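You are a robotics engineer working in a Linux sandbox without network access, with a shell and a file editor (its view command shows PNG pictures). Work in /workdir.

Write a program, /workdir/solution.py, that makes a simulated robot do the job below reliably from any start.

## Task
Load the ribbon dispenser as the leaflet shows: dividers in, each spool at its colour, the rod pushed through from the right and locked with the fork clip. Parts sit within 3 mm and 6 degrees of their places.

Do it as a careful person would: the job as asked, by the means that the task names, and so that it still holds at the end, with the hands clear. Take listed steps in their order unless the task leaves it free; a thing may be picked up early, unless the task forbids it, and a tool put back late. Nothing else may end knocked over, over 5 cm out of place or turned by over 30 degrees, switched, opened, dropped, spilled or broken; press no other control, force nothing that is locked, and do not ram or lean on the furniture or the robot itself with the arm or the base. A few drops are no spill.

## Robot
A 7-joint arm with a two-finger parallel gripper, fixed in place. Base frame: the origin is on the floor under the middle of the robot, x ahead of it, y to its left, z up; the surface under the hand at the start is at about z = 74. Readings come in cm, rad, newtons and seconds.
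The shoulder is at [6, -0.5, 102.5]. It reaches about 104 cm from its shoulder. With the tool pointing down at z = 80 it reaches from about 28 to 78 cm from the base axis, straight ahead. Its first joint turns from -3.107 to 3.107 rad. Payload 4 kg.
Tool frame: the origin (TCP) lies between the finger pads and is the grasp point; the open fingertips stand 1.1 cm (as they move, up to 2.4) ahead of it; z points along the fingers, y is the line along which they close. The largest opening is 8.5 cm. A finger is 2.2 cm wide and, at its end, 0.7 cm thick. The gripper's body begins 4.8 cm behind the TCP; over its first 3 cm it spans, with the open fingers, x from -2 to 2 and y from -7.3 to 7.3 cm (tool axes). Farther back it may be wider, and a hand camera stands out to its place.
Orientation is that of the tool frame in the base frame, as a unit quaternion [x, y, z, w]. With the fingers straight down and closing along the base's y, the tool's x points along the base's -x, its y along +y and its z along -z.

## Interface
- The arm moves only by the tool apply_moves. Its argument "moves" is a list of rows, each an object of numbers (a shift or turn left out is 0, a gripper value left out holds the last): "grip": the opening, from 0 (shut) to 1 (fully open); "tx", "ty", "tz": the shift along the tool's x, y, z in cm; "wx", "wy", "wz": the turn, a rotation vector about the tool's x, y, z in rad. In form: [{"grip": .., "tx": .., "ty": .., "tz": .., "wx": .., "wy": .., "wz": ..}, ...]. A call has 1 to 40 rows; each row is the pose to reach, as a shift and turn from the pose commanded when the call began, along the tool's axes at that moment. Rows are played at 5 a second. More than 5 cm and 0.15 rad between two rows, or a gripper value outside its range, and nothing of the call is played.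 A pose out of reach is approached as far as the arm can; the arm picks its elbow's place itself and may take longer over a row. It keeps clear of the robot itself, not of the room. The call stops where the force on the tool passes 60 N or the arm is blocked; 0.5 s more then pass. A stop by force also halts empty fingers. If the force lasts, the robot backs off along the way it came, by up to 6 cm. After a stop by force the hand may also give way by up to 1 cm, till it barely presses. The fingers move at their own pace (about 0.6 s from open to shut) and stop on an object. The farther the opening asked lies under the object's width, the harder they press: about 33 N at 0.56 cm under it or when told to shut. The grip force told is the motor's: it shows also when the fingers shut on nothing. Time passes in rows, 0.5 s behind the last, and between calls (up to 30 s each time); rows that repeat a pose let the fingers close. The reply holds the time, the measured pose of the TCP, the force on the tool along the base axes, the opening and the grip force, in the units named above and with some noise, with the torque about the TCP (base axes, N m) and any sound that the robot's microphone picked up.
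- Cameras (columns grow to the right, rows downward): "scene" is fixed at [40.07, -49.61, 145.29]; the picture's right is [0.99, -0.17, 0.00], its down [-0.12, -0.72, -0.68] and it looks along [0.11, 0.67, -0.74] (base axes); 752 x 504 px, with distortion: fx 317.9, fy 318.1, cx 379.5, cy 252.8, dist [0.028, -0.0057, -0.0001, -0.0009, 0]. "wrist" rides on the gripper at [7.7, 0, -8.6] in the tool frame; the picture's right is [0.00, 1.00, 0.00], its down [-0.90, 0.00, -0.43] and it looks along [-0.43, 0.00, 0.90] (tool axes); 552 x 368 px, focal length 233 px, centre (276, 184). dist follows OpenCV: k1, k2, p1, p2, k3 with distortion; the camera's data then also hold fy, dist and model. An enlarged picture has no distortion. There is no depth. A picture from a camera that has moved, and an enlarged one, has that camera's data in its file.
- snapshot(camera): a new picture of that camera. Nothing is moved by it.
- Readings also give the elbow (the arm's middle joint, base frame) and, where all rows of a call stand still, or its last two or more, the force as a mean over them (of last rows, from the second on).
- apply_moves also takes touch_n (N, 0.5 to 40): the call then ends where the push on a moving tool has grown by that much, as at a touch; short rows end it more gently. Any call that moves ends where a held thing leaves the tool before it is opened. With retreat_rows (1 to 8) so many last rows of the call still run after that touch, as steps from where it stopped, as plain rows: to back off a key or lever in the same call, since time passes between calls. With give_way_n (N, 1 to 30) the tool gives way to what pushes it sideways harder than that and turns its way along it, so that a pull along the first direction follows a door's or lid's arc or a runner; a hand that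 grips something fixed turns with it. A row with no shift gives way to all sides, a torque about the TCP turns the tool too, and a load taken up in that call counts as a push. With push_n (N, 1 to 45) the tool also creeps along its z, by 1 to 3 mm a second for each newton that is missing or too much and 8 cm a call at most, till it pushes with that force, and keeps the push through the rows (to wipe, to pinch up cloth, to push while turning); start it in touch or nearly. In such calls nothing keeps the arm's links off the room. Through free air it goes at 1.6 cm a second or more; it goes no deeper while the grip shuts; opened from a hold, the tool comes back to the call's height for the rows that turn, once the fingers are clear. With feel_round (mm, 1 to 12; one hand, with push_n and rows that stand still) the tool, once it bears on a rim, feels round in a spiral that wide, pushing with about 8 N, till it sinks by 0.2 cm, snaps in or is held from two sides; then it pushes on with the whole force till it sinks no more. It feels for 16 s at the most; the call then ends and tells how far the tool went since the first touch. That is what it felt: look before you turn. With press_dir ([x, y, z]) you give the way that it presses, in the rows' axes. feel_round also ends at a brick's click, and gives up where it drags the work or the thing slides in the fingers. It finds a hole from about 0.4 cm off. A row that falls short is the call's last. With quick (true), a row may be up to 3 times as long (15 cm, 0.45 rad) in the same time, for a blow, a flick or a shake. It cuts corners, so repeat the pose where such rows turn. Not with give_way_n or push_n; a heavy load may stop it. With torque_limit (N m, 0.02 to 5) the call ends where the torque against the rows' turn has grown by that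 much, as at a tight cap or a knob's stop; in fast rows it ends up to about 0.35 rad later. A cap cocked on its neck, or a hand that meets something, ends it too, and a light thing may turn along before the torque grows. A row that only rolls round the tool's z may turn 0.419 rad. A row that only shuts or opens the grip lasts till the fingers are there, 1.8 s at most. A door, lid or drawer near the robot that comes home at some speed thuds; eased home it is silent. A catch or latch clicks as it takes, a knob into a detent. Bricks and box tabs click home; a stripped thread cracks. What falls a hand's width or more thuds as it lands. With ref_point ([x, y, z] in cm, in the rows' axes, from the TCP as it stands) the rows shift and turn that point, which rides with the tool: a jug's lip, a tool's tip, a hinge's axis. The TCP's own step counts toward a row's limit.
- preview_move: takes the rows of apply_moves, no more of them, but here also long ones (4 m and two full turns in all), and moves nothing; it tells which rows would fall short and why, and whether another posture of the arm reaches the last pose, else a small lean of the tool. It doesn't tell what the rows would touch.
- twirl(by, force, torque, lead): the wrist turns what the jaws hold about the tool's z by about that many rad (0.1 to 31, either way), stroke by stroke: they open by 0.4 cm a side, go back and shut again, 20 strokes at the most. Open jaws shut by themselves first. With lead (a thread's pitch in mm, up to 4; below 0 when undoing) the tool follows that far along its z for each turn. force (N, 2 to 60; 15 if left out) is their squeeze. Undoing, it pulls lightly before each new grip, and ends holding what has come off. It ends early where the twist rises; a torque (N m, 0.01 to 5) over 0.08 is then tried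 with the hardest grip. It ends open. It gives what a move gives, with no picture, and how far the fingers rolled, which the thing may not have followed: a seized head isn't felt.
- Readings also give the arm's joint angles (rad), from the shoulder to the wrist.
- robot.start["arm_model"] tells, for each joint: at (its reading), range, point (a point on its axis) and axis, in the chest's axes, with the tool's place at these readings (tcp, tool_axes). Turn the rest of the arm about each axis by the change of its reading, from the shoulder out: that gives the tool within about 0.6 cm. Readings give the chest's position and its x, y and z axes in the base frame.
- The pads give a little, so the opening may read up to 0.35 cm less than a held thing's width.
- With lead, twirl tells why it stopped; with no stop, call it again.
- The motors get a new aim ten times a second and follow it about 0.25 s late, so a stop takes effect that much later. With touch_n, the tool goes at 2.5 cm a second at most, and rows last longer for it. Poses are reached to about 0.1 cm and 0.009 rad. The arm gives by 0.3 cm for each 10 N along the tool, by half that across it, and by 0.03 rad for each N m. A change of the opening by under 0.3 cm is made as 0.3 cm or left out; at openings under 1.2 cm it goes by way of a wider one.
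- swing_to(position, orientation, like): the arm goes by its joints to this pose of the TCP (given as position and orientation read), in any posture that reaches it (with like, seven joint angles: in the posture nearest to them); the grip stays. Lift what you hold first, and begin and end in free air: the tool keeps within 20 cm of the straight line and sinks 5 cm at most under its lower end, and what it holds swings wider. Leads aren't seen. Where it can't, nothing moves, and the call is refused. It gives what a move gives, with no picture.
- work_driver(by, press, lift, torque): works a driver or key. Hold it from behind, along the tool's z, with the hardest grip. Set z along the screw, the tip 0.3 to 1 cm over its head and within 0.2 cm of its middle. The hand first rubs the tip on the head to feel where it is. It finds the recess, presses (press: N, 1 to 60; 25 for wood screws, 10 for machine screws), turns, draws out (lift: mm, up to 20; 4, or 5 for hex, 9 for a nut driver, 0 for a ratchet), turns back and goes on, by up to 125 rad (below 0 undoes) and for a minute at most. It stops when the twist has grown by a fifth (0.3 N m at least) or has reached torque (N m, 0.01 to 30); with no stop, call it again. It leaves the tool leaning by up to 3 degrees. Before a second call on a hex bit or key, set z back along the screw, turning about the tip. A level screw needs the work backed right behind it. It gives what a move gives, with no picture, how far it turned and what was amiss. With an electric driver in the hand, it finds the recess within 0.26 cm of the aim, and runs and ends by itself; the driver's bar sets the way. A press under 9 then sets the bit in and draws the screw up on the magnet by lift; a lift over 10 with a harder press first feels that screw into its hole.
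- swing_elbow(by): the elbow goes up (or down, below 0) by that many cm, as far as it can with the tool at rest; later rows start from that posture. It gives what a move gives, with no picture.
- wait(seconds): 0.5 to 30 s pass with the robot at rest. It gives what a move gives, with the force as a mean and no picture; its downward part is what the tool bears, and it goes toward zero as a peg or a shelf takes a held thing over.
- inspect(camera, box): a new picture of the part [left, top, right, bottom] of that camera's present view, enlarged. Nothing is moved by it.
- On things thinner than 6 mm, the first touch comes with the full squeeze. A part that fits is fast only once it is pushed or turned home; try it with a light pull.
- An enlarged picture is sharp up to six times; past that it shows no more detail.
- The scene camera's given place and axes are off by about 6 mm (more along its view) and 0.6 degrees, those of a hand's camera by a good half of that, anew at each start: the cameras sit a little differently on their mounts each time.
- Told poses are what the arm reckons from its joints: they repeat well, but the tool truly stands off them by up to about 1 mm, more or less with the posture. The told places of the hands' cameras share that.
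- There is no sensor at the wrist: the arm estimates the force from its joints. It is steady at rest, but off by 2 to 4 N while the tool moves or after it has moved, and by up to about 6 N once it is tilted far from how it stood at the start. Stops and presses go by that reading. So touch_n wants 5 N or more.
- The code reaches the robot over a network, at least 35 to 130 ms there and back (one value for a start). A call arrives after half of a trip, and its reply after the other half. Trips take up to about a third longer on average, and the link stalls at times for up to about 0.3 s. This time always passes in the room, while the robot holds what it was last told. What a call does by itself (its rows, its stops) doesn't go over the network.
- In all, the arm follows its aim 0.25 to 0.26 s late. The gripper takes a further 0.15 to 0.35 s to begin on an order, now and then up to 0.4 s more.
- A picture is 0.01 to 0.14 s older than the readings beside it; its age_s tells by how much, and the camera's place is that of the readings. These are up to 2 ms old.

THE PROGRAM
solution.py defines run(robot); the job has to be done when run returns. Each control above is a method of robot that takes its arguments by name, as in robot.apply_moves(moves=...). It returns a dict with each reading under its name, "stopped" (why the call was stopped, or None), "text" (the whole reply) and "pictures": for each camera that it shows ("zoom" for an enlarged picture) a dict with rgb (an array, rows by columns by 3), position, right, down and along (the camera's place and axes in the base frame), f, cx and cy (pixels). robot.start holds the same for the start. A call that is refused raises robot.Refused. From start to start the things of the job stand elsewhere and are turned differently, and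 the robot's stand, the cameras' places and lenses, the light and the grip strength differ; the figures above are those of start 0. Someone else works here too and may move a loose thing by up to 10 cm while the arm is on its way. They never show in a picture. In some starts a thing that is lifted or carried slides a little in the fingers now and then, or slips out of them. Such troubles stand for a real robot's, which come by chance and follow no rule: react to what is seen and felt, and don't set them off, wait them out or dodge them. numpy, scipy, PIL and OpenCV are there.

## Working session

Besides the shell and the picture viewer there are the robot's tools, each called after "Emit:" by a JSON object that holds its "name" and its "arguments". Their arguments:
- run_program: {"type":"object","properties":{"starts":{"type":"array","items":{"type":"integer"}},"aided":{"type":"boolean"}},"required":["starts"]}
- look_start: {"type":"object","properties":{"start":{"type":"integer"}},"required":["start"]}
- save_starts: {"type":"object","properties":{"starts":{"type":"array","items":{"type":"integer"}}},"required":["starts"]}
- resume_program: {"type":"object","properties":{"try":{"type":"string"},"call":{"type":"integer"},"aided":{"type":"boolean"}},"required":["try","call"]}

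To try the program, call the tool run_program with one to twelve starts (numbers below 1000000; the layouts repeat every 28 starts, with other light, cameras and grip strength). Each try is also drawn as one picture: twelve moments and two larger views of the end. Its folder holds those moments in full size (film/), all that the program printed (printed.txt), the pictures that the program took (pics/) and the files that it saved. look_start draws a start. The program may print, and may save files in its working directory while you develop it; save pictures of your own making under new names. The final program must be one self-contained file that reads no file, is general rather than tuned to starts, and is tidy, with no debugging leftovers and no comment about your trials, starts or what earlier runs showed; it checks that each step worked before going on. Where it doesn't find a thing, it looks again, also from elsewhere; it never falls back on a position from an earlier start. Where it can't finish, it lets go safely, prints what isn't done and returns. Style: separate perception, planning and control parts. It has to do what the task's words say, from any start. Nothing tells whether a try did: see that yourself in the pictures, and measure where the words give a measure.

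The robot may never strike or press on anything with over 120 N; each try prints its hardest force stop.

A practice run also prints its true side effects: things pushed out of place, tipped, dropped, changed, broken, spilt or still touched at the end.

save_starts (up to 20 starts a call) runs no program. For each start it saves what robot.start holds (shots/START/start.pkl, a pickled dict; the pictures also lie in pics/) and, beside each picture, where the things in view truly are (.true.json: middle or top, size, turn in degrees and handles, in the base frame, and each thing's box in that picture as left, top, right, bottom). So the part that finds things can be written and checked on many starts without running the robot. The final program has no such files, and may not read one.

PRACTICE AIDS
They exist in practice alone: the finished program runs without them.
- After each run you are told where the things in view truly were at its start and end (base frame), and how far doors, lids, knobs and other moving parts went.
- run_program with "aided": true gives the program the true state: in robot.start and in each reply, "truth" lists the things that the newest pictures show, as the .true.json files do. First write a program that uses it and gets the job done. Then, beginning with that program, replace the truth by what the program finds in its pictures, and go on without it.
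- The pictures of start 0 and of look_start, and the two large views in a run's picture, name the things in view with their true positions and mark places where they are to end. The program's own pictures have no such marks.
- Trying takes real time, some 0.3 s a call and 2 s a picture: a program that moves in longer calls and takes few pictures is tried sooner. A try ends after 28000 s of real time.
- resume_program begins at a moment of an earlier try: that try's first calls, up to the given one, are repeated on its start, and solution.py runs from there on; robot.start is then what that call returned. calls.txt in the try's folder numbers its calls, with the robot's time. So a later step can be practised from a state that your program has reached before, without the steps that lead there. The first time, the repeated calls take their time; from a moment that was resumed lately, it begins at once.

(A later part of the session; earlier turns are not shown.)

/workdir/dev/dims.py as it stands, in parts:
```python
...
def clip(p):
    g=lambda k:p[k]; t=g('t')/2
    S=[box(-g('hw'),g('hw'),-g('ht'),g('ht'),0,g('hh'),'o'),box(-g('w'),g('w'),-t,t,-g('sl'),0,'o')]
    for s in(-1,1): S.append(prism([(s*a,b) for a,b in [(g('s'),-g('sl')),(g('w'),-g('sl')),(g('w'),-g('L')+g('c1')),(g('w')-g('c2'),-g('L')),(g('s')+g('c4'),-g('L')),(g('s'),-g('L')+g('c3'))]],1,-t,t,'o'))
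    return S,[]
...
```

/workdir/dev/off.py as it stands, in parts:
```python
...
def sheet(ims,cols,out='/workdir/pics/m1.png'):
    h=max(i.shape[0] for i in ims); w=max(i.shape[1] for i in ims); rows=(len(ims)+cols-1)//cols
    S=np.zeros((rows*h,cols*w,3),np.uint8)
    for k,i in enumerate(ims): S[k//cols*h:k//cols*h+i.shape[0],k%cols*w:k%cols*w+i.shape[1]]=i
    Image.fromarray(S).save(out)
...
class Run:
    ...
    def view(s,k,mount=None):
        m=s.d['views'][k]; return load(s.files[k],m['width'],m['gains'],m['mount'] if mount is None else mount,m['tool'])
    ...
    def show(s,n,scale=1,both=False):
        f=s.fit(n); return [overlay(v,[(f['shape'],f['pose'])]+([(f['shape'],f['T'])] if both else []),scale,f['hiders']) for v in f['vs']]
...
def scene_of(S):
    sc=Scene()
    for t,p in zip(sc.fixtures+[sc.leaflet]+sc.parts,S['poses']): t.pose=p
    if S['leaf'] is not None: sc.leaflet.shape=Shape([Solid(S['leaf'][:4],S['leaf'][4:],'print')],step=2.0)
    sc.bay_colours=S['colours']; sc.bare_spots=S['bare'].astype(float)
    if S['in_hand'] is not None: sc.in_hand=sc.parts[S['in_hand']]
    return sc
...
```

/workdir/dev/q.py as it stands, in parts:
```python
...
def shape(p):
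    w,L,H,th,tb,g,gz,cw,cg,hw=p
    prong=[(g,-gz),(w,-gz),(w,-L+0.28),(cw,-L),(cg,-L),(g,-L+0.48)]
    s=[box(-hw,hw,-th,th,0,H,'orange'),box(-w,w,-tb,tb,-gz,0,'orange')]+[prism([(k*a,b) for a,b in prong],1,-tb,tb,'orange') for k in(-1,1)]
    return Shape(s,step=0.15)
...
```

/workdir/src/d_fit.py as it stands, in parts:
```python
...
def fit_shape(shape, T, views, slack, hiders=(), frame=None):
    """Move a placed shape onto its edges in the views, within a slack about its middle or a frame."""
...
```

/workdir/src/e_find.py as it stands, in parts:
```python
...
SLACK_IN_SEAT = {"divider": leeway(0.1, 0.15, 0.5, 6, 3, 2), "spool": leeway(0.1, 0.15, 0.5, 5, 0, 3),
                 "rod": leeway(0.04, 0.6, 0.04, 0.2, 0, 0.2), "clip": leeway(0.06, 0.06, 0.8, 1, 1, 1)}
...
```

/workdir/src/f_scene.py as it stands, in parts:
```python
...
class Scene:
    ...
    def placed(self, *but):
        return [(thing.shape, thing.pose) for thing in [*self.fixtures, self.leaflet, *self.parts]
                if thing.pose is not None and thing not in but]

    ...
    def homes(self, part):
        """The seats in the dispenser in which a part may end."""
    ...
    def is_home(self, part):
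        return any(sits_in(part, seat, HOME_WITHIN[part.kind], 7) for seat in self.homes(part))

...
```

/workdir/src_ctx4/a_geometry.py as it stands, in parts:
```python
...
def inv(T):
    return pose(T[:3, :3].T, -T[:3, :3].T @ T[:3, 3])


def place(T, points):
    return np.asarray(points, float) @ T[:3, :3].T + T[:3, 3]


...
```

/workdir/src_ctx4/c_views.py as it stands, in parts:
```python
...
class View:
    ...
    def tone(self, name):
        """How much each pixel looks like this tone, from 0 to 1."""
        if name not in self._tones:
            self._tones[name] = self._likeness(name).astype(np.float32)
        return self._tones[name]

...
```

```bash
cd /workdir; n=$(grep -n "SETBACK" runs/022_start32/log.txt | head -1 | cut -d: -f1); grep -n SETBACK runs/022_start32/log.txt | head -8; sed -n "$((n-14)),$((n+75))p" runs/022_start32/log.txt | grep -v "find_seated .* e0.[012]" | cut -c1-260
```

```text
43:SETBACK @49 the divider is not in its seat
102:SETBACK @121 the divider cannot be reached
238:SETBACK @300 the dispenser is not where it was
246:SETBACK @308 the dispenser is not where it was
249:SETBACK @312 the dispenser was not found
257:SETBACK @320 the dispenser is not where it was
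260:SETBACK @324 the dispenser was not found
263:SETBACK @328 the dispenser was not found
   plan w0.4 o1.7 c0.2 tool [73.44 -20.99 79.9 lean 8 final True cpu 0.0
   fit#73 measure divider [13, 14, 15] d [-0.00 0.00 0.00 | -0.0 0.0 0.0] e0.66 t0.98 s0.88
   fit#74 measure divider [15] d [-0.01 0.01 -0.01 | 0.0 0.0 0.0] e0.59 t0.99 s1.00
   fit#75 measure_held divider [16] d [-0.05 -0.05 -0.03 | -0.2 0.4 1.0] e0.60 t1.00 s1.00
put @37 t64 divider
   fit#76 measure_held divider [17, 18] d [-0.02 0.00 0.05 | 0.0 -0.2 0.1] e0.68 t0.97 s1.00
   fit#77 measure_fixture dispenser [17, 18] d [-0.02 0.01 -0.02 | -0.0 0.0 0.0] e0.63 t0.71 s0.85
   glide @43 touch off [ 0.05 -0.03  2.21] F [-0.2, -0.8, 0.5] 
   glide @44 touch off [ 0.05 -0.02  2.04] F [-0.1, 0.5, -0.1] 
   glide @45 touch off [-0.   -0.05  1.85] F [-0.1, 0.2, 0.7] 
let_go @45 t74 lean 8 left [-0.05 0.07 1.04 | 0.0 -0.1 -0.1]
   fit#78 measure_fixture dispenser [19] d [0.06 0.01 0.04 | 0.0 -0.0 -0.0] e0.68 t0.78 s0.78
   fit#79 measure divider [19] d [-0.08 0.01 0.70 | -0.3 -1.1 4.5] e0.36 t0.90 s0.99
   fit#80 measure divider [19] d [-0.00 -0.01 0.06 | 0.0 0.0 0.0] e0.36 t0.90 s0.99
SETBACK @49 the divider is not in its seat
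take_stock @50 t80 
   find_fixture dispenser #84 [59.79 -17.78 74.01 | 0.0 0.0 -2.6] e0.70 t0.72 s1.00
   find_fixture rack #88 [73.51 -11.98 74.02 | 0.0 0.0 -0.0] e0.61 t0.90 s0.72
   find_fixture spool_rest #92 [49.96 0.21 73.97 | 0.0 0.0 3.1] e0.40 t0.49 s0.90
   find_fixture rod_rest #96 [48.34 -28.31 73.99 | 0.0 0.0 168.9] e0.56 t0.92 s0.98
   fit#97 look_over dispenser [22, 23] d [-0.00 0.02 -0.02 | 0.0 0.0 0.0] e0.79 t0.71 s1.00
   find_seated divider #98 [59.38 -13.47 76.19 | 0.4 16.0 -1.4] e0.64 t0.95 s1.00
   find_seated divider #99 [59.98 -13.56 75.43 | 0.7 5.4 1.2] e0.51 t0.79 s0.66
   fit#100 look_over dispenser [22, 23] d [-0.00 -0.00 -0.01 | 0.0 0.0 -0.0] e0.80 t0.78 s0.91
   fit#101 look_over rack [24, 25] d [0.11 0.02 -0.06 | 0.0 0.0 0.1] e0.59 t0.93 s1.00
   find_seated divider #105 [73.62 -16.48 74.54 | -0.5 0.1 0.2] e0.66 t0.98 s0.86
   find_seated divider #109 [73.61 -11.96 74.52 | -0.1 0.1 0.1] e0.66 t0.96 s0.87
   fit#110 look_over rack [24, 25] d [-0.00 -0.00 -0.05 | 0.0 0.0 -0.0] e0.62 t0.97 s0.88
   fit#111 look_over spool_rest [26, 27] d [-0.00 -0.00 0.03 | 0.0 0.0 -0.0] e0.37 t0.47 s1.00
   find_seated red spool #115 [50.21 -4.22 77.09 | -0.0 -0.0 3.1] e0.68 t0.90 s1.00
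   find_seated yellow spool #118 [49.32 11.92 77.03 | -0.5 -0.0 3.2] e0.65 t0.87 s1.00
   find_seated green spool #122 [50.51 -9.67 77.06 | -1.5 -0.0 3.1] e0.71 t0.94 s1.00
   find_seated blue spool #126 [49.61 6.53 77.07 | -0.2 -0.0 3.1] e0.75 t0.83 s1.00
   find_seated pink spool #130 [49.91 1.15 77.10 | -0.1 -0.0 3.1] e0.70 t0.86 s1.00
   fit#131 look_over spool_rest [26, 27] d [-0.00 0.13 0.01 | 0.0 0.0 -0.0] e0.46 t0.94 s0.38
   fit#132 look_over rod_rest [28, 29] d [0.07 0.76 -0.01 | 0.0 0.0 0.3] e0.54 t0.82 s1.00
   find_seated rod #135 [46.57 -36.83 76.52 | -0.4 0.0 -10.8] e0.62 t0.88 s1.00
   fit#136 look_over rod_rest [28, 29] d [0.00 -0.00 -0.01 | 0.0 0.0 -0.0] e0.57 t0.98 s0.68
   find_loose clip #143 [64.92 0.54 74.58 | 23.7 -107.8 -118.6] e0.68 t1.00 s1.00
pick @74 t113 divider
   fit#145 measure divider [32, 33] d [-0.05 -0.01 0.08 | 0.5 0.1 -0.2] e0.60 t0.97 s0.89
   fit#146 measure divider [33] d [-0.01 0.04 -0.10 | -0.0 0.0 0.0] e0.64 t1.00 s0.89
   plan w0.4 o1.7 c0.2 tool [73.41 -16.47 80.0 lean 8 final True cpu 0.1
   fit#147 measure divider [32, 33, 34] d [0.00 0.00 -0.00 | -0.0 0.0 -0.1] e0.55 t0.96 s0.91
   fit#148 measure divider [34] d [0.06 -0.00 -0.01 | -0.0 0.0 0.0] e0.53 t0.99 s1.00
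   fit#149 measure_held divider [35] d [0.09 -0.06 0.11 | 0.1 -0.0 0.9] e0.58 t1.00 s1.00
put @85 t129 divider
   fit#150 measure_held divider [36, 37] d [-0.03 0.00 0.05 | 0.4 -0.3 0.1] e0.69 t0.97 s1.00
   fit#151 measure_fixture dispenser [36, 37] d [-0.01 0.01 -0.02 | 0.0 0.0 0.1] e0.65 t0.63 s0.84
   glide @91 touch off [0.06 0.02 0.84] F [0.0, 2.0, 1.8] 
let_go @91 t138 lean 8 left [-0.06 -0.06 -0.04 | 0.0 -0.2 -0.3]
   fit#152 measure_fixture dispenser [38] d [0.01 -0.01 -0.00 | 0.0 0.0 -0.0] e0.75 t0.64 s0.67
   fit#153 measure divider [38] d [-0.05 0.02 0.00 | 0.4 -0.0 0.7] e0.45 t1.00 s0.97
   fit#154 measure divider [38] d [-0.00 -0.00 -0.01 | -0.0 0.0 0.0] e0.45 t1.00 s0.97
pick @95 t142 divider
   fit#155 measure divider [39, 40] d [-0.03 -0.00 0.00 | 0.0 0.1 -0.0] e0.64 t0.97 s0.87
   fit#156 measure divider [40] d [-0.00 0.01 -0.02 | -0.0 0.0 0.0] e0.64 t1.00 s0.88
   plan w0.4 o1.7 c0.2 tool [73.41 -11.96 79.9 lean 8 final True cpu 0.1
   fit#157 measure divider [39, 40, 41] d [0.00 0.00 -0.00 | 0.0 -0.0 0.1] e0.64 t0.97 s0.89
   fit#158 measure divider [41] d [0.00 0.01 0.00 | 0.0 0.0 0.0] e0.63 t0.98 s1.00
   fit#159 measure_held divider [42] d [0.01 -0.04 0.03 | 0.1 0.0 1.2] e0.58 t1.00 s1.00
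put @106 t158 divider
   fit#160 measure_held divider [43, 44] d [-0.02 -0.01 0.03 | -0.2 -0.3 -0.0] e0.67 t0.95 s1.00
   fit#161 measure_fixture dispenser [43, 44] d [-0.02 -0.01 -0.00 | 0.0 0.0 -0.0] e0.68 t0.58 s0.76
   glide @112 touch off [0.06 0.01 2.02] F [-0.8, -0.2, 2.7] 
   glide @113 touch off [ 0.09 -0.04  0.67] F [-0.4, 0.5, 1.5] 
let_go @113 t168 lean 8 left [-0.07 -0.02 -0.07 | -0.1 -0.1 -0.2]
   fit#162 measure_fixture dispenser [45] d [-0.03 0.01 -0.00 | 0.0 0.0 -0.0] e0.82 t0.68 s0.65
   fit#163 measure divider [45] d [-0.05 0.01 0.00 | 0.4 -0.2 0.7] e0.50 t0.99 s0.97
   fit#164 measure divider [45] d [-0.00 0.00 0.00 | -0.0 -0.0 0.0] e0.49 t0.99 s0.97
pick @117 t172 divider
   fit#165 measure divider [46, 47] d [-0.01 0.00 -0.01 | -0.3 0.5 -0.1] e0.65 t0.98 s0.72
   fit#166 measure divider [47] d [0.01 0.02 -0.05 | 0.0 0.0 -0.0] e0.70 t0.99 s0.49
SETBACK @121 the divider cannot be reached
take_stock @122 t180 
   find_fixture dispenser #170 [59.78 -17.79 73.99 | 0.0 0.0 -2.3] e0.68 t0.53 s0.86
   find_fixture rack #174 [73.58 -12.04 74.00 | 0.0 0.0 0.0] e0.60 t0.97 s0.56
   find_fixture spool_rest #178 [49.92 1.19 74.01 | 0.0 0.0 3.4] e0.44 t0.44 s1.00
   find_fixture rod_rest #182 [48.37 -28.19 74.00 | 0.0 0.0 169.3] e0.57 t0.91 s0.64
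   fit#183 look_over dispenser [50, 51] d [-0.02 0.03 -0.03 | 0.0 0.0 -0.3] e0.78 t0.69 s0.81
   fit#184 look_over dispenser [50, 51] d [0.00 0.00 -0.04 | 0.0 0.0 -0.0] e0.78 t0.69 s0.82
   fit#185 look_over rack [52, 53] d [-0.01 0.05 -0.05 | 0.0 0.0 0.0] e0.60 t0.96 s1.00
   find_seated divider #189 [73.57 -7.47 74.49 | 0.1 0.3 0.0] e0.63 t0.97 s0.88
   fit#190 look_over rack [52, 53] d [0.00 0.00 -0.05 | 0.0 0.0 -0.0] e0.61 t0.98 s0.95
   fit#191 look_over spool_rest [54, 55] d [-0.03 -0.03 -0.01 | 0.0 0.0 -0.3] e0.44 t0.47 s1.00
   find_seated red spool #194 [50.20 -4.13 77.12 | 2.1 0.0 3.1] e0.70 t0.89 s1.00
   find_seated yellow spool #198 [49.28 11.95 76.98 | -0.5 -0.0 3.4] e0.67 t0.87 s1.00
   find_seated green spool #202 [50.50 -9.61 77.09 | -0.3 -0.0 3.1] e0.67 t0.92 s1.00
   find_seated blue spool #206 [49.59 6.52 77.05 | -1.0 -0.0 3.1] e0.76 t0.81 s1.00
   find_seated pink spool #210 [49.90 1.16 77.09 | -0.2 -0.0 2.9] e0.69 t0.86 s1.00
```

View /workdir/runs/022_start32/film.png

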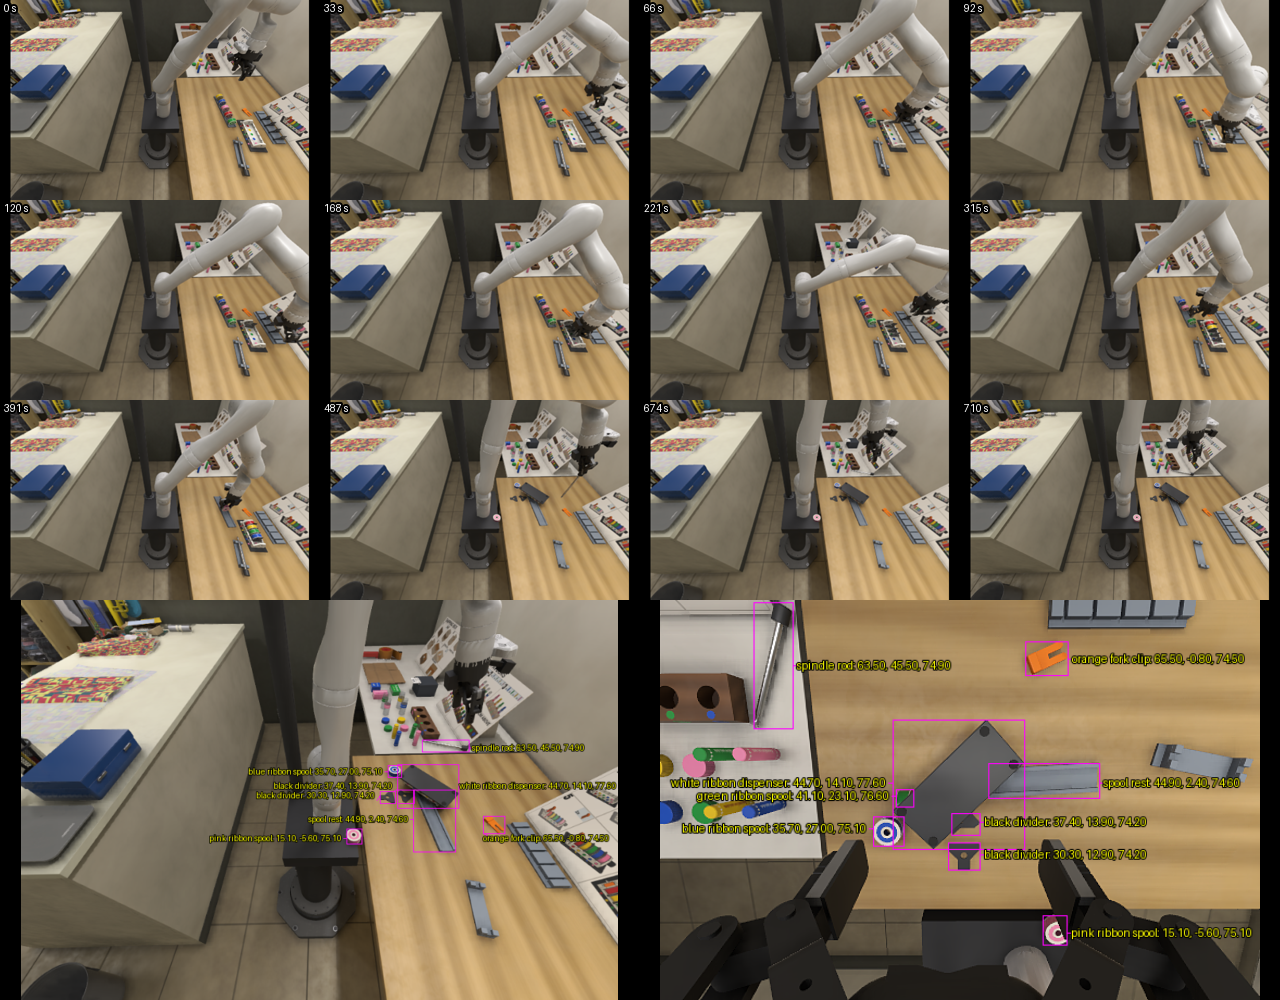

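```bash
cd /workdir; sed -n "226,262p" runs/022_start32/log.txt | cut -c1-330; sed -n 292,312p runs/022_start32/calls.txt | cut -c1-150; grep -n "SOUND" runs/022_start32/log.txt | head
```

```text
   fit#294 fit_held_rod rod [106, 107] d [0.01 0.00 -0.01 | 0.0 0.0 0.0] e0.49 t0.95 s0.50
   fit#295 fit_held_rod rod [106, 107] d [0.00 0.00 -0.00 | 0.0 0.0 -0.0] e0.49 t0.95 s0.50
   fit#296 measure_fixture dispenser [106, 107] d [-0.13 0.06 -0.03 | 0.0 0.0 0.6] e0.46 t0.50 s0.43
   glide @290 touch off [-0.24 -6.22  0.14] F [1.2, 0.0, 0.5] 
   glide @291 touch off [-0.16 -6.19  0.07] F [1.1, 0.1, 1.3] 
   glide @293 touch off [-0.16 -6.11  0.05] F [-0.9, -0.2, 1.4] 
   glide @295 touch off [-0.26 -6.1   0.08] F [0.1, 0.2, 0.8] 
put @296 t455 rod
   fit#297 measure_held rod [108, 109] d [0.07 0.02 -0.09 | 0.0 1.8 0.5] e0.62 t0.93 s0.50
   fit#298 fit_held_rod rod [108, 109] d [0.16 0.01 -0.30 | 0.0 -0.3 0.1] e0.67 t0.93 s0.51
   fit#299 fit_held_rod rod [108, 109] d [0.07 0.00 -0.12 | -0.0 -0.5 -0.0] e0.68 t0.92 s0.51
   fit#300 measure_fixture dispenser [108, 109] d [-0.42 0.01 -0.13 | 0.0 0.0 -0.8] e0.10 t0.47 s0.43
SETBACK @300 the dispenser is not where it was
take_stock @300 t460 
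   find_fixture dispenser #304 [74.33 -11.13 74.01 | 0.0 0.0 -0.1] e0.33 t0.51 s0.70
   find_fixture rack #308 [59.20 42.85 74.02 | 0.0 0.0 90.0] e0.18 t0.41 s0.77
   find_fixture spool_rest #312 [44.80 2.30 74.00 | 0.0 0.0 2.7] e0.29 t0.71 s0.76
   find_fixture rod_rest #316 [48.09 -29.13 74.01 | 0.0 0.0 169.5] e0.61 t0.95 s1.00
   fit#317 look_over dispenser [112, 113] d [0.25 0.07 0.02 | 0.0 0.0 0.0] e0.22 t0.48 s0.48
   fit#318 look_over dispenser [112, 113] d [0.00 -0.00 0.02 | 0.0 0.0 -0.0] e0.22 t0.50 s0.47
SETBACK @308 the dispenser is not where it was
take_stock @308 t478 
   find_fixture dispenser #322 [74.31 -11.41 73.99 | 0.0 0.0 -0.0] e0.30 t0.56 s0.69
SETBACK @312 the dispenser was not found
take_stock @312 t483 
   find_fixture dispenser #326 [74.38 -11.15 74.01 | 0.0 0.0 0.1] e0.44 t0.47 s0.54
   find_fixture rack #330 [33.55 51.44 74.00 | 0.0 0.0 -0.2] e0.19 t0.37 s0.85
   find_fixture spool_rest #334 [44.86 2.40 74.01 | 0.0 0.0 3.5] e0.38 t0.99 s0.63
   find_fixture rod_rest #338 [48.41 -27.75 74.00 | 0.0 0.0 -10.7] e0.61 t0.92 s0.65
   fit#339 look_over dispenser [118, 119] d [0.21 0.03 0.02 | 0.0 0.0 -0.2] e0.21 t0.48 s0.48
   fit#340 look_over dispenser [118, 119] d [0.00 -0.00 0.02 | 0.0 0.0 -0.0] e0.21 t0.50 s0.47
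SETBACK @320 the dispenser is not where it was
take_stock @320 t500 
   find_fixture dispenser #344 [74.38 -13.52 74.01 | 0.0 0.0 0.2] e0.30 t0.56 s0.70
SETBACK @324 the dispenser was not found
take_stock @324 t505 
   find_fixture dispenser #348 [74.36 -11.32 73.99 | 0.0 0.0 0.1] e0.30 t0.55 s0.69
292 448.2 s apply_moves
293 449.6 s apply_moves
294 450.8 s apply_moves
295 452.3 s apply_moves
296 455.1 s apply_moves
297 456.9 s apply_moves
298 460.2 s apply_moves
299 460.3 s inspect
300 460.4 s inspect
301 466.2 s apply_moves
302 466.2 s snapshot
303 468.4 s apply_moves
304 468.5 s snapshot
305 476.0 s apply_moves
306 476.0 s inspect
307 477.6 s apply_moves
308 477.7 s inspect
309 480.3 s apply_moves
310 480.4 s snapshot
311 483.1 s apply_moves
312 483.2 s snapshot
273:   SOUND @339 heard: thud
```

```bash
cd /workdir; sed -n "214,226p" runs/022_start32/log.txt | cut -c1-200; cat > /tmp/a.py <<'E'
exec(open('/workdir/dev/off.py').read())
R=Run('022_start32')
raw=lambda k:np.clip(R.view(k).image*255,0,255).astype(np.uint8)
sheet([raw(106),R.show(296)[0],raw(107),R.show(295)[1],raw(108),raw(109)],2)
E
python3 /tmp/a.py
```

```text
pick @272 t410 rod
   fit#285 measure rod [102, 103] d [0.01 0.04 0.05 | -0.3 0.0 0.0] e0.61 t0.85 s1.00
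   fit#286 measure rod [103] d [0.01 0.01 0.02 | -0.0 -0.0 0.0] e0.58 t0.91 s1.00
   plan w2.4 o4.0 c0.0 tool [46.14 -39.07 78.3 lean 21 final True cpu 0.2
   fit#287 measure rod [102, 103, 104] d [0.00 -0.01 -0.01 | -0.0 -0.0 0.0] e0.61 t0.89 s1.00
   fit#288 measure rod [104] d [0.01 -0.06 0.03 | -0.0 -0.0 0.0] e0.59 t0.96 s1.00
   fit#289 measure_held rod [105] d [-0.05 -0.03 0.23 | -0.1 -0.7 -0.5] e0.72 t0.99 s1.00
   fit#290 fit_held_rod rod [105] d [-0.00 -0.00 0.01 | -0.0 -0.0 -0.0] e0.72 t0.98 s1.00
   fit#291 fit_held_rod rod [105] d [-0.00 -0.00 0.01 | -0.0 -0.0 0.0] e0.72 t0.98 s1.00
put @283 t426 rod
   fit#292 measure_held rod [106, 107] d [0.13 0.00 -0.22 | 0.0 0.4 -0.0] e0.49 t0.95 s0.50
   fit#293 measure_held rod [106, 107] d [-0.01 -0.03 0.01 | -3.8 -0.5 1.4] e0.49 t0.96 s0.50
   fit#294 fit_held_rod rod [106, 107] d [0.01 0.00 -0.01 | 0.0 0.0 0.0] e0.49 t0.95 s0.50
```

View /workdir/pics/m1.png

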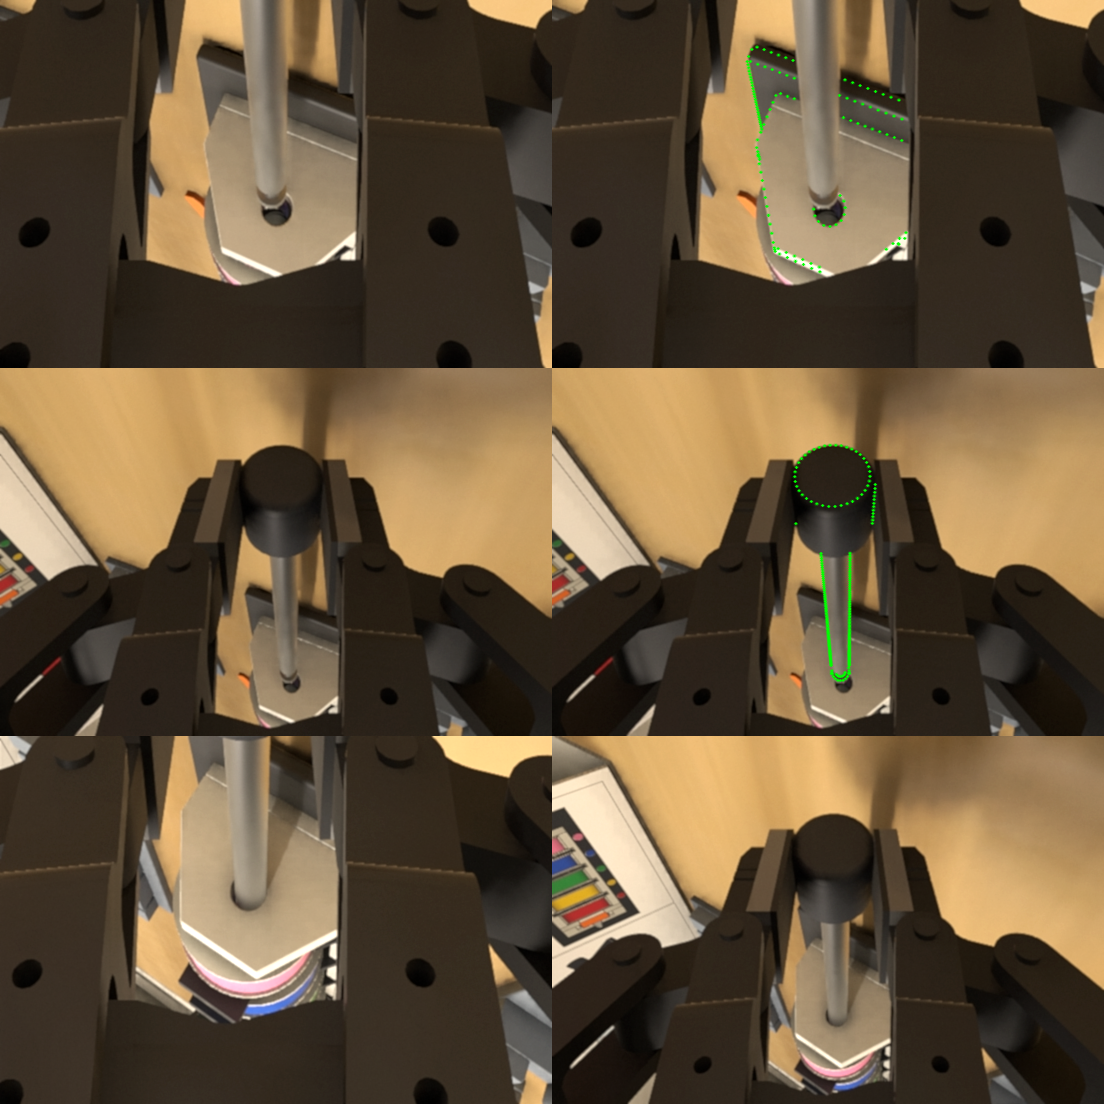

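```bash
cd /workdir; n=$(grep -n "SETBACK" runs/022_start51/log.txt | head -1 | cut -d: -f1); grep -n "SETBACK\|SOUND" runs/022_start51/log.txt | head -8; sed -n "$((n-9)),$((n+62))p" runs/022_start51/log.txt | grep -v "find_seated .* e0.[012]\|spool" | cut -c1-200
```

```text
34:SETBACK @38 the part slipped out of the fingers
98:SETBACK @118 the part slipped out of the fingers
   find_loose clip #68 [64.47 34.82 74.54 | 77.3 47.6 48.9] e0.56 t0.99 s1.00
pick @27 t52 divider
   fit#70 measure divider [13, 14] d [0.02 0.02 -0.02 | 0.0 -0.2 0.1] e0.64 t0.99 s0.86
   fit#71 measure divider [14] d [-0.01 -0.01 -0.02 | -0.0 0.0 -0.0] e0.77 t1.00 s0.85
   plan w0.4 o1.7 c0.2 tool [73.46 17.96 79.92 lean 8 final True cpu 0.0
   fit#72 measure divider [13, 14, 15] d [0.00 0.00 -0.00 | 0.0 0.0 -0.1] e0.56 t0.99 s0.88
   fit#73 measure divider [15] d [0.02 0.02 0.03 | -0.0 0.0 0.0] e0.49 t1.00 s1.00
   fit#74 measure_held divider [16] d [0.06 0.02 0.08 | 0.3 0.1 -0.0] e0.59 t1.00 s0.93
put @37 t65 divider
SETBACK @38 the part slipped out of the fingers
take_stock @39 t68 
   find_fixture dispenser #78 [62.98 16.42 73.96 | 0.0 0.0 4.9] e0.70 t0.79 s1.00
   find_fixture rack #82 [73.62 17.95 73.99 | 0.0 0.0 -0.4] e0.63 t0.92 s0.75
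   find_fixture rod_rest #90 [47.55 2.31 74.00 | 0.0 0.0 11.6] e0.66 t0.94 s0.75
   fit#91 look_over dispenser [19, 20] d [0.00 0.02 0.00 | 0.0 0.0 0.1] e0.78 t0.83 s1.00
   fit#92 look_over dispenser [19, 20] d [0.00 0.00 -0.03 | 0.0 0.0 0.0] e0.78 t0.83 s1.00
   fit#93 look_over rack [21, 22] d [0.03 0.03 -0.04 | 0.0 0.0 0.1] e0.60 t0.90 s1.00
   find_seated divider #97 [73.62 13.47 74.59 | -0.4 -0.0 -0.0] e0.73 t0.99 s0.87
   find_seated divider #101 [73.60 8.95 74.52 | -0.2 0.1 0.1] e0.68 t0.97 s0.85
   find_seated divider #105 [73.65 22.48 74.61 | 0.4 0.3 -0.3] e0.67 t0.97 s0.89
   fit#110 look_over rack [21, 22] d [0.00 -0.01 -0.05 | 0.0 0.0 0.0] e0.63 t0.97 s0.83
   fit#136 look_over rod_rest [25, 26] d [0.02 -0.02 -0.04 | 0.0 0.0 -0.2] e0.50 t0.87 s1.00
   find_seated rod #139 [49.08 -5.54 76.44 | 0.0 -0.0 11.3] e0.61 t0.91 s0.88
   fit#140 look_over rod_rest [25, 26] d [-0.00 0.00 -0.04 | 0.0 0.0 -0.0] e0.53 t0.98 s0.70
   find_loose divider #147 [70.42 9.21 77.52 | 69.1 63.3 75.5] e0.17 t0.52 s0.92
   find_loose divider #154 [73.60 8.96 74.56 | -0.1 0.2 0.0] e0.70 t0.99 s0.87
   find_loose clip #161 [64.48 34.81 74.40 | 76.9 46.3 50.0] e0.67 t0.99 s1.00
pick @67 t111 divider
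   fit#163 measure divider [31, 32] d [0.05 -0.04 -0.02 | 0.5 0.1 -0.1] e0.68 t0.98 s0.88
   fit#164 measure divider [32] d [0.01 0.00 -0.01 | 0.0 -0.0 0.0] e0.74 t0.96 s0.86
   plan w0.4 o1.7 c0.0 tool [73.67 13.44 79.98 lean 0 final True cpu 0.0
   fit#165 measure divider [31, 32, 33] d [-0.00 0.00 -0.00 | 0.0 -0.0 -0.1] e0.61 t0.97 s0.89
   fit#166 measure divider [33] d [-0.00 0.01 0.01 | 0.0 -0.0 0.0] e0.50 t0.95 s1.00
   fit#167 measure_held divider [34] d [0.01 0.01 0.05 | 0.6 0.0 0.2] e0.58 t1.00 s0.94
put @77 t123 divider
   fit#168 measure_held divider [35, 36] d [-0.06 -0.00 0.10 | 0.0 0.1 -0.1] e0.68 t0.96 s0.94
   fit#169 measure_fixture dispenser [35, 36] d [-0.03 -0.03 -0.03 | 0.0 0.0 -0.0] e0.66 t0.64 s0.88
   glide @83 touch off [ 0.04 -0.02  0.79] F [0.4, 0.7, -0.8] 
let_go @83 t131 lean 1 left [-0.04 -0.03 -0.03 | -0.1 -0.3 -0.3]
   fit#170 measure_fixture dispenser [37] d [0.00 0.03 -0.04 | 0.0 0.0 0.1] e0.75 t0.59 s0.59
   fit#171 measure divider [37] d [-0.10 0.03 0.16 | 0.1 -0.9 0.0] e0.53 t0.99 s0.97
   fit#172 measure divider [37] d [-0.01 0.01 0.01 | 0.0 0.0 0.0] e0.53 t0.99 s0.97
pick @87 t135 divider
   fit#173 measure divider [38, 39] d [0.03 0.01 -0.01 | 0.3 0.2 -0.2] e0.72 t1.00 s0.68
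   fit#174 measure divider [39] d [0.01 -0.01 0.02 | 0.0 -0.0 -0.0] e0.74 t0.96 s0.80
   plan w0.4 o1.7 c0.0 tool [73.65 8.96 79.92  lean 0 final True cpu 0.0
   fit#175 measure divider [38, 39, 40] d [-0.00 -0.00 0.00 | -0.0 -0.0 0.0] e0.63 t1.00 s0.67
   fit#176 measure divider [40] d [0.01 -0.00 0.06 | -0.0 -0.0 0.0] e0.49 t0.94 s1.00
   fit#177 measure_held divider [41] d [0.00 -0.01 0.02 | -0.4 0.4 0.7] e0.58 t0.95 s1.00
put @98 t147 divider
   fit#178 measure_held divider [42, 43] d [-0.03 0.00 0.04 | 0.3 0.2 -0.0] e0.66 t0.98 s1.00
   fit#179 measure_fixture dispenser [42, 43] d [0.03 -0.03 0.01 | 0.0 0.0 -0.1] e0.66 t0.55 s0.86
   glide @104 touch off [-0.03  0.04  0.71] F [-0.7, -1.0, 0.0] 
let_go @104 t155 lean 1 left [0.03 -0.03 -0.04 | 0.3 0.0 0.2]
   fit#180 measure_fixture dispenser [44] d [-0.03 -0.02 0.01 | 0.0 0.0 -0.0] e0.64 t0.61 s0.65
   fit#181 measure divider [44] d [-0.09 0.03 0.09 | -0.3 -0.8 0.5] e0.56 t0.99 s0.97
   fit#182 measure divider [44] d [-0.01 0.01 0.02 | -0.0 -0.0 -0.0] e0.55 t0.99 s0.97
pick @108 t159 divider
   fit#183 measure divider [45, 46] d [0.00 0.03 -0.06 | -0.3 0.0 0.1] e0.65 t0.98 s0.87
   fit#184 measure divider [46] d [0.02 -0.00 0.00 | -0.0 0.0 0.0] e0.69 t0.96 s0.88
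   plan w0.4 o1.7 c0.2 tool [73.50 22.48 79.94 lean 8 final True cpu 0.0
   fit#185 measure divider [45, 46, 47] d [-0.00 -0.00 0.00 | -0.0 -0.0 -0.0] e0.58 t0.98 s0.89
```

```bash
cd /workdir; cat > /tmp/a.py <<'E'
exec(open('/workdir/dev/off.py').read())
for d in sorted(glob.glob('runs/02[12]_*')):
    R=Run(os.path.basename(d)); L=open(d+'/log.txt').read().split('\n'); out=[]
    for i,l in enumerate(L):
        if l.startswith('put') and l.endswith('divider'):
            m=re.search(r'fit#(\d+) measure_held',L[i+1])
            if not m: continue
            f=R.d['fits'][int(m[1])]; tool=R.d['views'][f['views'][-1]]['tool']
            H=inv(tool)@f['pose']; n=H[:3,1]*np.sign(H[1,1]); 
            ends=[place(H,(x,0,0))[1] for x in (-2.8,2.8)]; xs=[place(H,(x,0,0))[0] for x in (-2.8,2.8)]
            if xs[0]<xs[1]: ends=ends[::-1]
            t=[]
            for k in L[i+2:i+16]:
                if not k.startswith(' '): break
                g=re.search(r'touch off \[(.*?)\]',k)
                if g: t.append(round(float(g[1].split()[2])-0.8,1))
            out.append('far%+.2f near%+.2f %s'%(ends[0],ends[1],t))
    print(d[5:],' | '.join(out))
E
python3 /tmp/a.py
```

```text
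021_start30 far+0.04 near+0.09 [-0.0] | far+0.01 near+0.02 [-0.1] | far-0.02 near-0.03 [-0.0] | far+0.03 near+0.13 [1.1, -0.1]
021_start46 far+0.03 near+0.06 [-0.0] | far+0.06 near+0.04 [0.0] | far+0.05 near+0.08 [-0.1] | far+0.06 near+0.05 [-0.1]
021_start50 far+0.00 near-0.16 [1.5, 1.5, 1.5, 1.5, 1.5, 1.5, 1.5, 1.4] | far-0.01 near-0.23 [0.1] | far-0.02 near-0.08 [1.4, -0.0] | far-0.02 near-0.10 [-0.0] | far-0.03 near-0.09 [-0.1] | far-0.01 near-0.11 [1.5, 1.5, 1.5, 1.2, 0.0]
021_start55 far+0.01 near-0.13 [1.2, -0.1] | far-0.02 near-0.05 [-0.1] | far-0.00 near-0.15 [1.4, 1.4, 1.5, 1.1, 0.6] | far-0.03 near-0.15 [1.4, 1.4, 1.5, 1.4, 1.5, 1.2, 0.0]
022_start31 far+0.02 near-0.05 [-0.1] | far+0.01 near-0.01 [-0.1] | far+0.00 near-0.05 [-0.1] | far+0.02 near-0.01 [0.3]
022_start32 far+0.01 near-0.10 [1.4, 1.2, 1.1] | far-0.04 near-0.14 [0.0] | far+0.00 near-0.11 [1.2, -0.1] | far-0.07 near-0.08 [-0.1]
022_start37 far+0.00 near+0.02 [-0.1] | far+0.03 near+0.08 [1.1, -0.1] | far+0.01 near+0.07 [-0.1] | far+0.03 near+0.05 [-0.2]
022_start45 far+0.01 near+0.02 [-0.1] | far-0.02 near-0.00 [-0.1] | far+0.02 near-0.02 [0.1] | far+0.01 near-0.01 [-0.1]
022_start49 far+0.01 near-0.04 [0.1] | far+0.01 near-0.04 [0.1] | far-0.00 near-0.02 [-0.0] | far+0.01 near-0.04 [0.0]
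022_start51 far-0.02 near-0.04 [-0.0] | far+0.03 near-0.03 [-0.1] | far+0.04 near+0.08 [-0.0]
022_start52 far+0.03 near-0.07 [-0.0] | far+0.04 near-0.01 [-0.1] | far-0.00 near-0.01 [-0.1] | far-0.01 near-0.04 [-0.1]
022_start53 far+0.01 near+0.01 [0.0] | far+0.00 near-0.00 [-0.1] | far-0.02 near+0.00 [-0.1] | far-0.02 near+0.00 [-0.0]
```

```bash
cd /workdir; sed -n '/^class Solid/,$p' src/a_geometry.py | grep -v "^$" | sed -n 1,125p | grep -n "def \|self\.[a-z_0-9, .]* = \|\"\"\"" | cut -c1-170; cat > /tmp/a.py <<'E'
exec(open('/workdir/dev/off.py').read())
for d in sorted(glob.glob('runs/02[12]_*')):
    R=Run(os.path.basename(d)); L=open(d+'/log.txt').read().split('\n'); out=[]
    S=[s for s in R.d['states'] if s['tag']=='pick' and s['poses'][-2] is not None]
    S=[s for s in S if scene_of(s).is_home(scene_of(s).rod)]
    if not S: continue
    sc=scene_of(S[0]); ks=[k for k,v in enumerate(R.d['views']) if v['call']<=S[0]['call']][-2:]
    vs=[R.view(k) for k in ks]
    for p in sc.parts[:9]:
        f=fit_shape(p.shape,p.pose,vs,SLACK_IN_SEAT[p.kind],sc.placed(p)); old=p.pose; p.pose=f.pose
        out.append('%s%.2f/%.2f/%.1f%s'%(p.tone[0],f.edges,f.tones,min(np.linalg.norm(place(h,p.shape.middle)-p.middle) for h in sc.homes(p)),'' if sc.is_home(p) else '!')); p.pose=old
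    print(d[5:],' '.join(out))
E
python3 /tmp/a.py
```

```text
2:    """A convex solid spanned by two rings of corners, painted in one tone."""
3:    def __init__(self, lower, upper, tone, rounded=False):
5:        self.tone = tone
6:        self.corners = np.vstack([lower, upper])
7:        self.middle = self.corners.mean(0)
8:        self.radius = np.linalg.norm(self.corners - self.middle, axis=1).max()
16:        self.normals, self.offsets = normals, np.sum(normals * anchors, 1)
17:        self.edges = []
22:        self.faces = [np.array([lower[i], lower[nxt[i]], upper[nxt[i]], upper[i]])
24:    def depth(self, points):
25:        """How far the points lie outside (below 0: inside)."""
27:    def blocks(self, points, eye):
28:        """Which of the points does the solid hide from the eye?"""
40:def _lift(outline, axis, at):
42:def prism(outline, axis, lo, hi, tone):
44:def box(x0, x1, y0, y1, z0, z1, tone):
46:def circle(radius, centre=(0, 0), n=32):
49:def cone(axis, lo, hi, r_lo, r_hi, tone, n=32):
52:def ring(axis, at, facing, centre, radius):
53:    """A circle drawn on a face: the edge of a dot or of a hole."""
57:def mirrored(outline):
58:    """An outline completed by its mirror image in the first coordinate."""
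61:    """Solids and drawn lines, with points spread along their edges and faces."""
62:    def __init__(self, solids, lines=(), step=0.25):
63:        self.solids = solids
64:        self.corners = np.vstack([s.corners for s in solids])
65:        self.low, self.high = self.corners.min(0), self.corners.max(0)
66:        self.middle = (self.low + self.high) / 2
67:        self.radius = np.linalg.norm(self.corners - self.middle, axis=1).max()
70:        self.cloud = np.vstack([self.point[self.convex], self.skin])
71:    def _sample_edges(self, lines, step):
88:        self.point, self.along, self.n1, self.n2 = point[keep], along[keep], n1[keep], n2[keep]
89:        self.sharp, self.tone, self.away = sharp[keep], tone[keep], away[keep]
90:        self.convex = (convex & ~drawn)[keep]
91:    def _sample_faces(self, step):
104:        self.skin, self.skin_normal, self.skin_tone = points[keep], normals[keep], np.array(tones)[keep]
105:    def depth(self, points):
107:    def nearest(self, points, limit):
108:        """About how near the nearest of the points comes, if that is under the limit."""
111:    def blocks(self, points, eye):
```

```bash
cd /workdir; python3 /tmp/a.py; echo rc $?; ls runs | tail -13 | tr '\n' ' '; cat > /tmp/b.py <<'E'
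exec(open('/workdir/dev/off.py').read())
R=Run('022_start53')
for s in R.d['states'][-5:]:
    sc=scene_of(s); print(s['tag'],s['call'],[int(sc.is_home(p)) for p in sc.parts])
E
python3 /tmp/b.py
```

```text
rc 0
019_start33 021_start30 021_start46 021_start50 021_start55 022_start31 022_start32 022_start37 022_start45 022_start49 022_start51 022_start52 022_start53 put 226 [1, 1, 1, 1, 1, 1, 1, 1, 1, 0, 0]
pick 240 [1, 1, 1, 1, 1, 1, 1, 1, 1, 1, 0]
plan 244 [1, 1, 1, 1, 1, 1, 1, 1, 1, 1, 0]
put 251 [1, 1, 1, 1, 1, 1, 1, 1, 1, 1, 0]
finish 263 [1, 1, 1, 1, 1, 1, 1, 1, 1, 1, 1]
```

```bash
cd /workdir; wc /tmp/a.py; cat > /tmp/c.py <<'E'
exec(open('/workdir/dev/off.py').read())
for d in sorted(glob.glob('runs/02[12]_*')):
    R=Run(os.path.basename(d)); out=[]
    S=[(s,scene_of(s)) for s in R.d['states'] if s['tag']=='pick']
    S=[(s,sc) for s,sc in S if sc.is_home(sc.rod)]
    if not S: print(d,'none'); continue
    s,sc=S[0]; ks=[k for k,v in enumerate(R.d['views']) if v['call']<=s['call']][-2:]
    vs=[R.view(k) for k in ks]
    for p in sc.parts[:9]:
        f=fit_shape(p.shape,p.pose,vs,SLACK_IN_SEAT[p.kind],sc.placed(p)); old=p.pose; p.pose=f.pose
        out.append('%s%.2f/%.2f/%.1f%s'%(p.tone[0],f.edges,f.tones,min(np.linalg.norm(place(h,p.shape.middle)-p.middle) for h in sc.homes(p)),'' if sc.is_home(p) else '!')); p.pose=old
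    print(d[5:],' '.join(out),flush=True)
E
python3 /tmp/c.py
```

```text
 12  63 806 /tmp/a.py
021_start30 b0.48/0.49/0.1 b0.36/0.56/0.2 b0.46/0.67/0.1 b0.56/0.74/0.1 r0.76/0.89/0.1 y0.81/0.86/0.1 g0.85/0.92/0.1 b0.86/0.84/0.1 p0.75/0.96/0.2
021_start46 b0.64/0.77/0.1 b0.54/0.82/0.1 b0.60/0.80/0.1 b0.66/0.88/0.2 r0.48/0.81/0.4 y0.65/0.81/0.2 g0.68/0.93/0.2 b0.65/0.75/0.1 p0.63/0.81/0.1
021_start50 b0.49/0.65/0.1 b0.47/0.75/0.1 b0.47/0.74/0.1 b0.48/0.65/0.2 r0.74/0.86/0.1 y0.82/0.87/0.1 g0.81/0.92/0.1 b0.81/0.82/0.1 p0.73/0.92/0.2
021_start55 b0.56/0.74/0.1 b0.53/0.77/0.1 b0.52/0.84/0.1 b0.63/0.82/0.1 r0.73/0.91/0.1 y0.80/0.88/0.1 g0.81/0.92/0.0 b0.83/0.79/0.1 p0.76/0.92/0.1
022_start31 b0.47/0.60/0.1 b0.50/0.66/0.1 b0.48/0.71/0.1 b0.59/0.75/0.0 r0.58/0.87/0.1 y0.79/0.87/0.0 g0.79/0.90/0.0 b0.79/0.87/0.0 p0.70/0.91/0.1
runs/022_start32 none
022_start37 b0.57/0.59/0.2 b0.46/0.75/0.1 b0.46/0.81/0.2 b0.61/0.69/0.2 r0.70/0.86/0.2 y0.62/0.87/0.2 g0.77/0.89/0.2 b0.75/0.82/0.1 p0.72/0.92/0.3
022_start45 b0.60/0.59/0.1 b0.46/0.65/0.1 b0.50/0.80/0.1 b0.54/0.83/0.1 r0.73/0.87/0.1 y0.75/0.88/0.2 g0.77/0.93/0.2 b0.79/0.82/0.1 p0.76/0.93/0.1
022_start49 b0.55/0.72/0.0 b0.44/0.72/0.1 b0.49/0.63/0.1 b0.50/0.76/0.1 r0.79/0.92/0.1 y0.87/0.94/0.0 g0.86/0.93/0.1 b0.87/0.85/0.1 p0.79/0.96/0.1
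022_start51 b0.54/0.81/0.0 b0.48/0.72/0.1 b0.51/0.89/0.1 b0.40/0.92/0.6! r0.72/0.90/0.1 y0.80/0.89/0.1 g0.81/0.93/0.1 b0.81/0.79/0.1 p0.75/0.91/0.1
022_start52 b0.52/0.81/0.1 b0.44/0.68/0.1 b0.49/0.82/0.1 b0.59/0.83/0.1 r0.73/0.92/0.2 y0.79/0.93/0.1 g0.81/0.92/0.1 b0.81/0.81/0.1 p0.75/0.92/0.1
022_start53 b0.60/0.77/0.1 b0.54/0.68/0.1 b0.51/0.58/0.1 b0.59/0.66/0.2 r0.69/0.91/0.2 y0.76/0.92/0.2 g0.80/0.92/0.2 b0.79/0.76/0.2 p0.74/0.93/0.1
```

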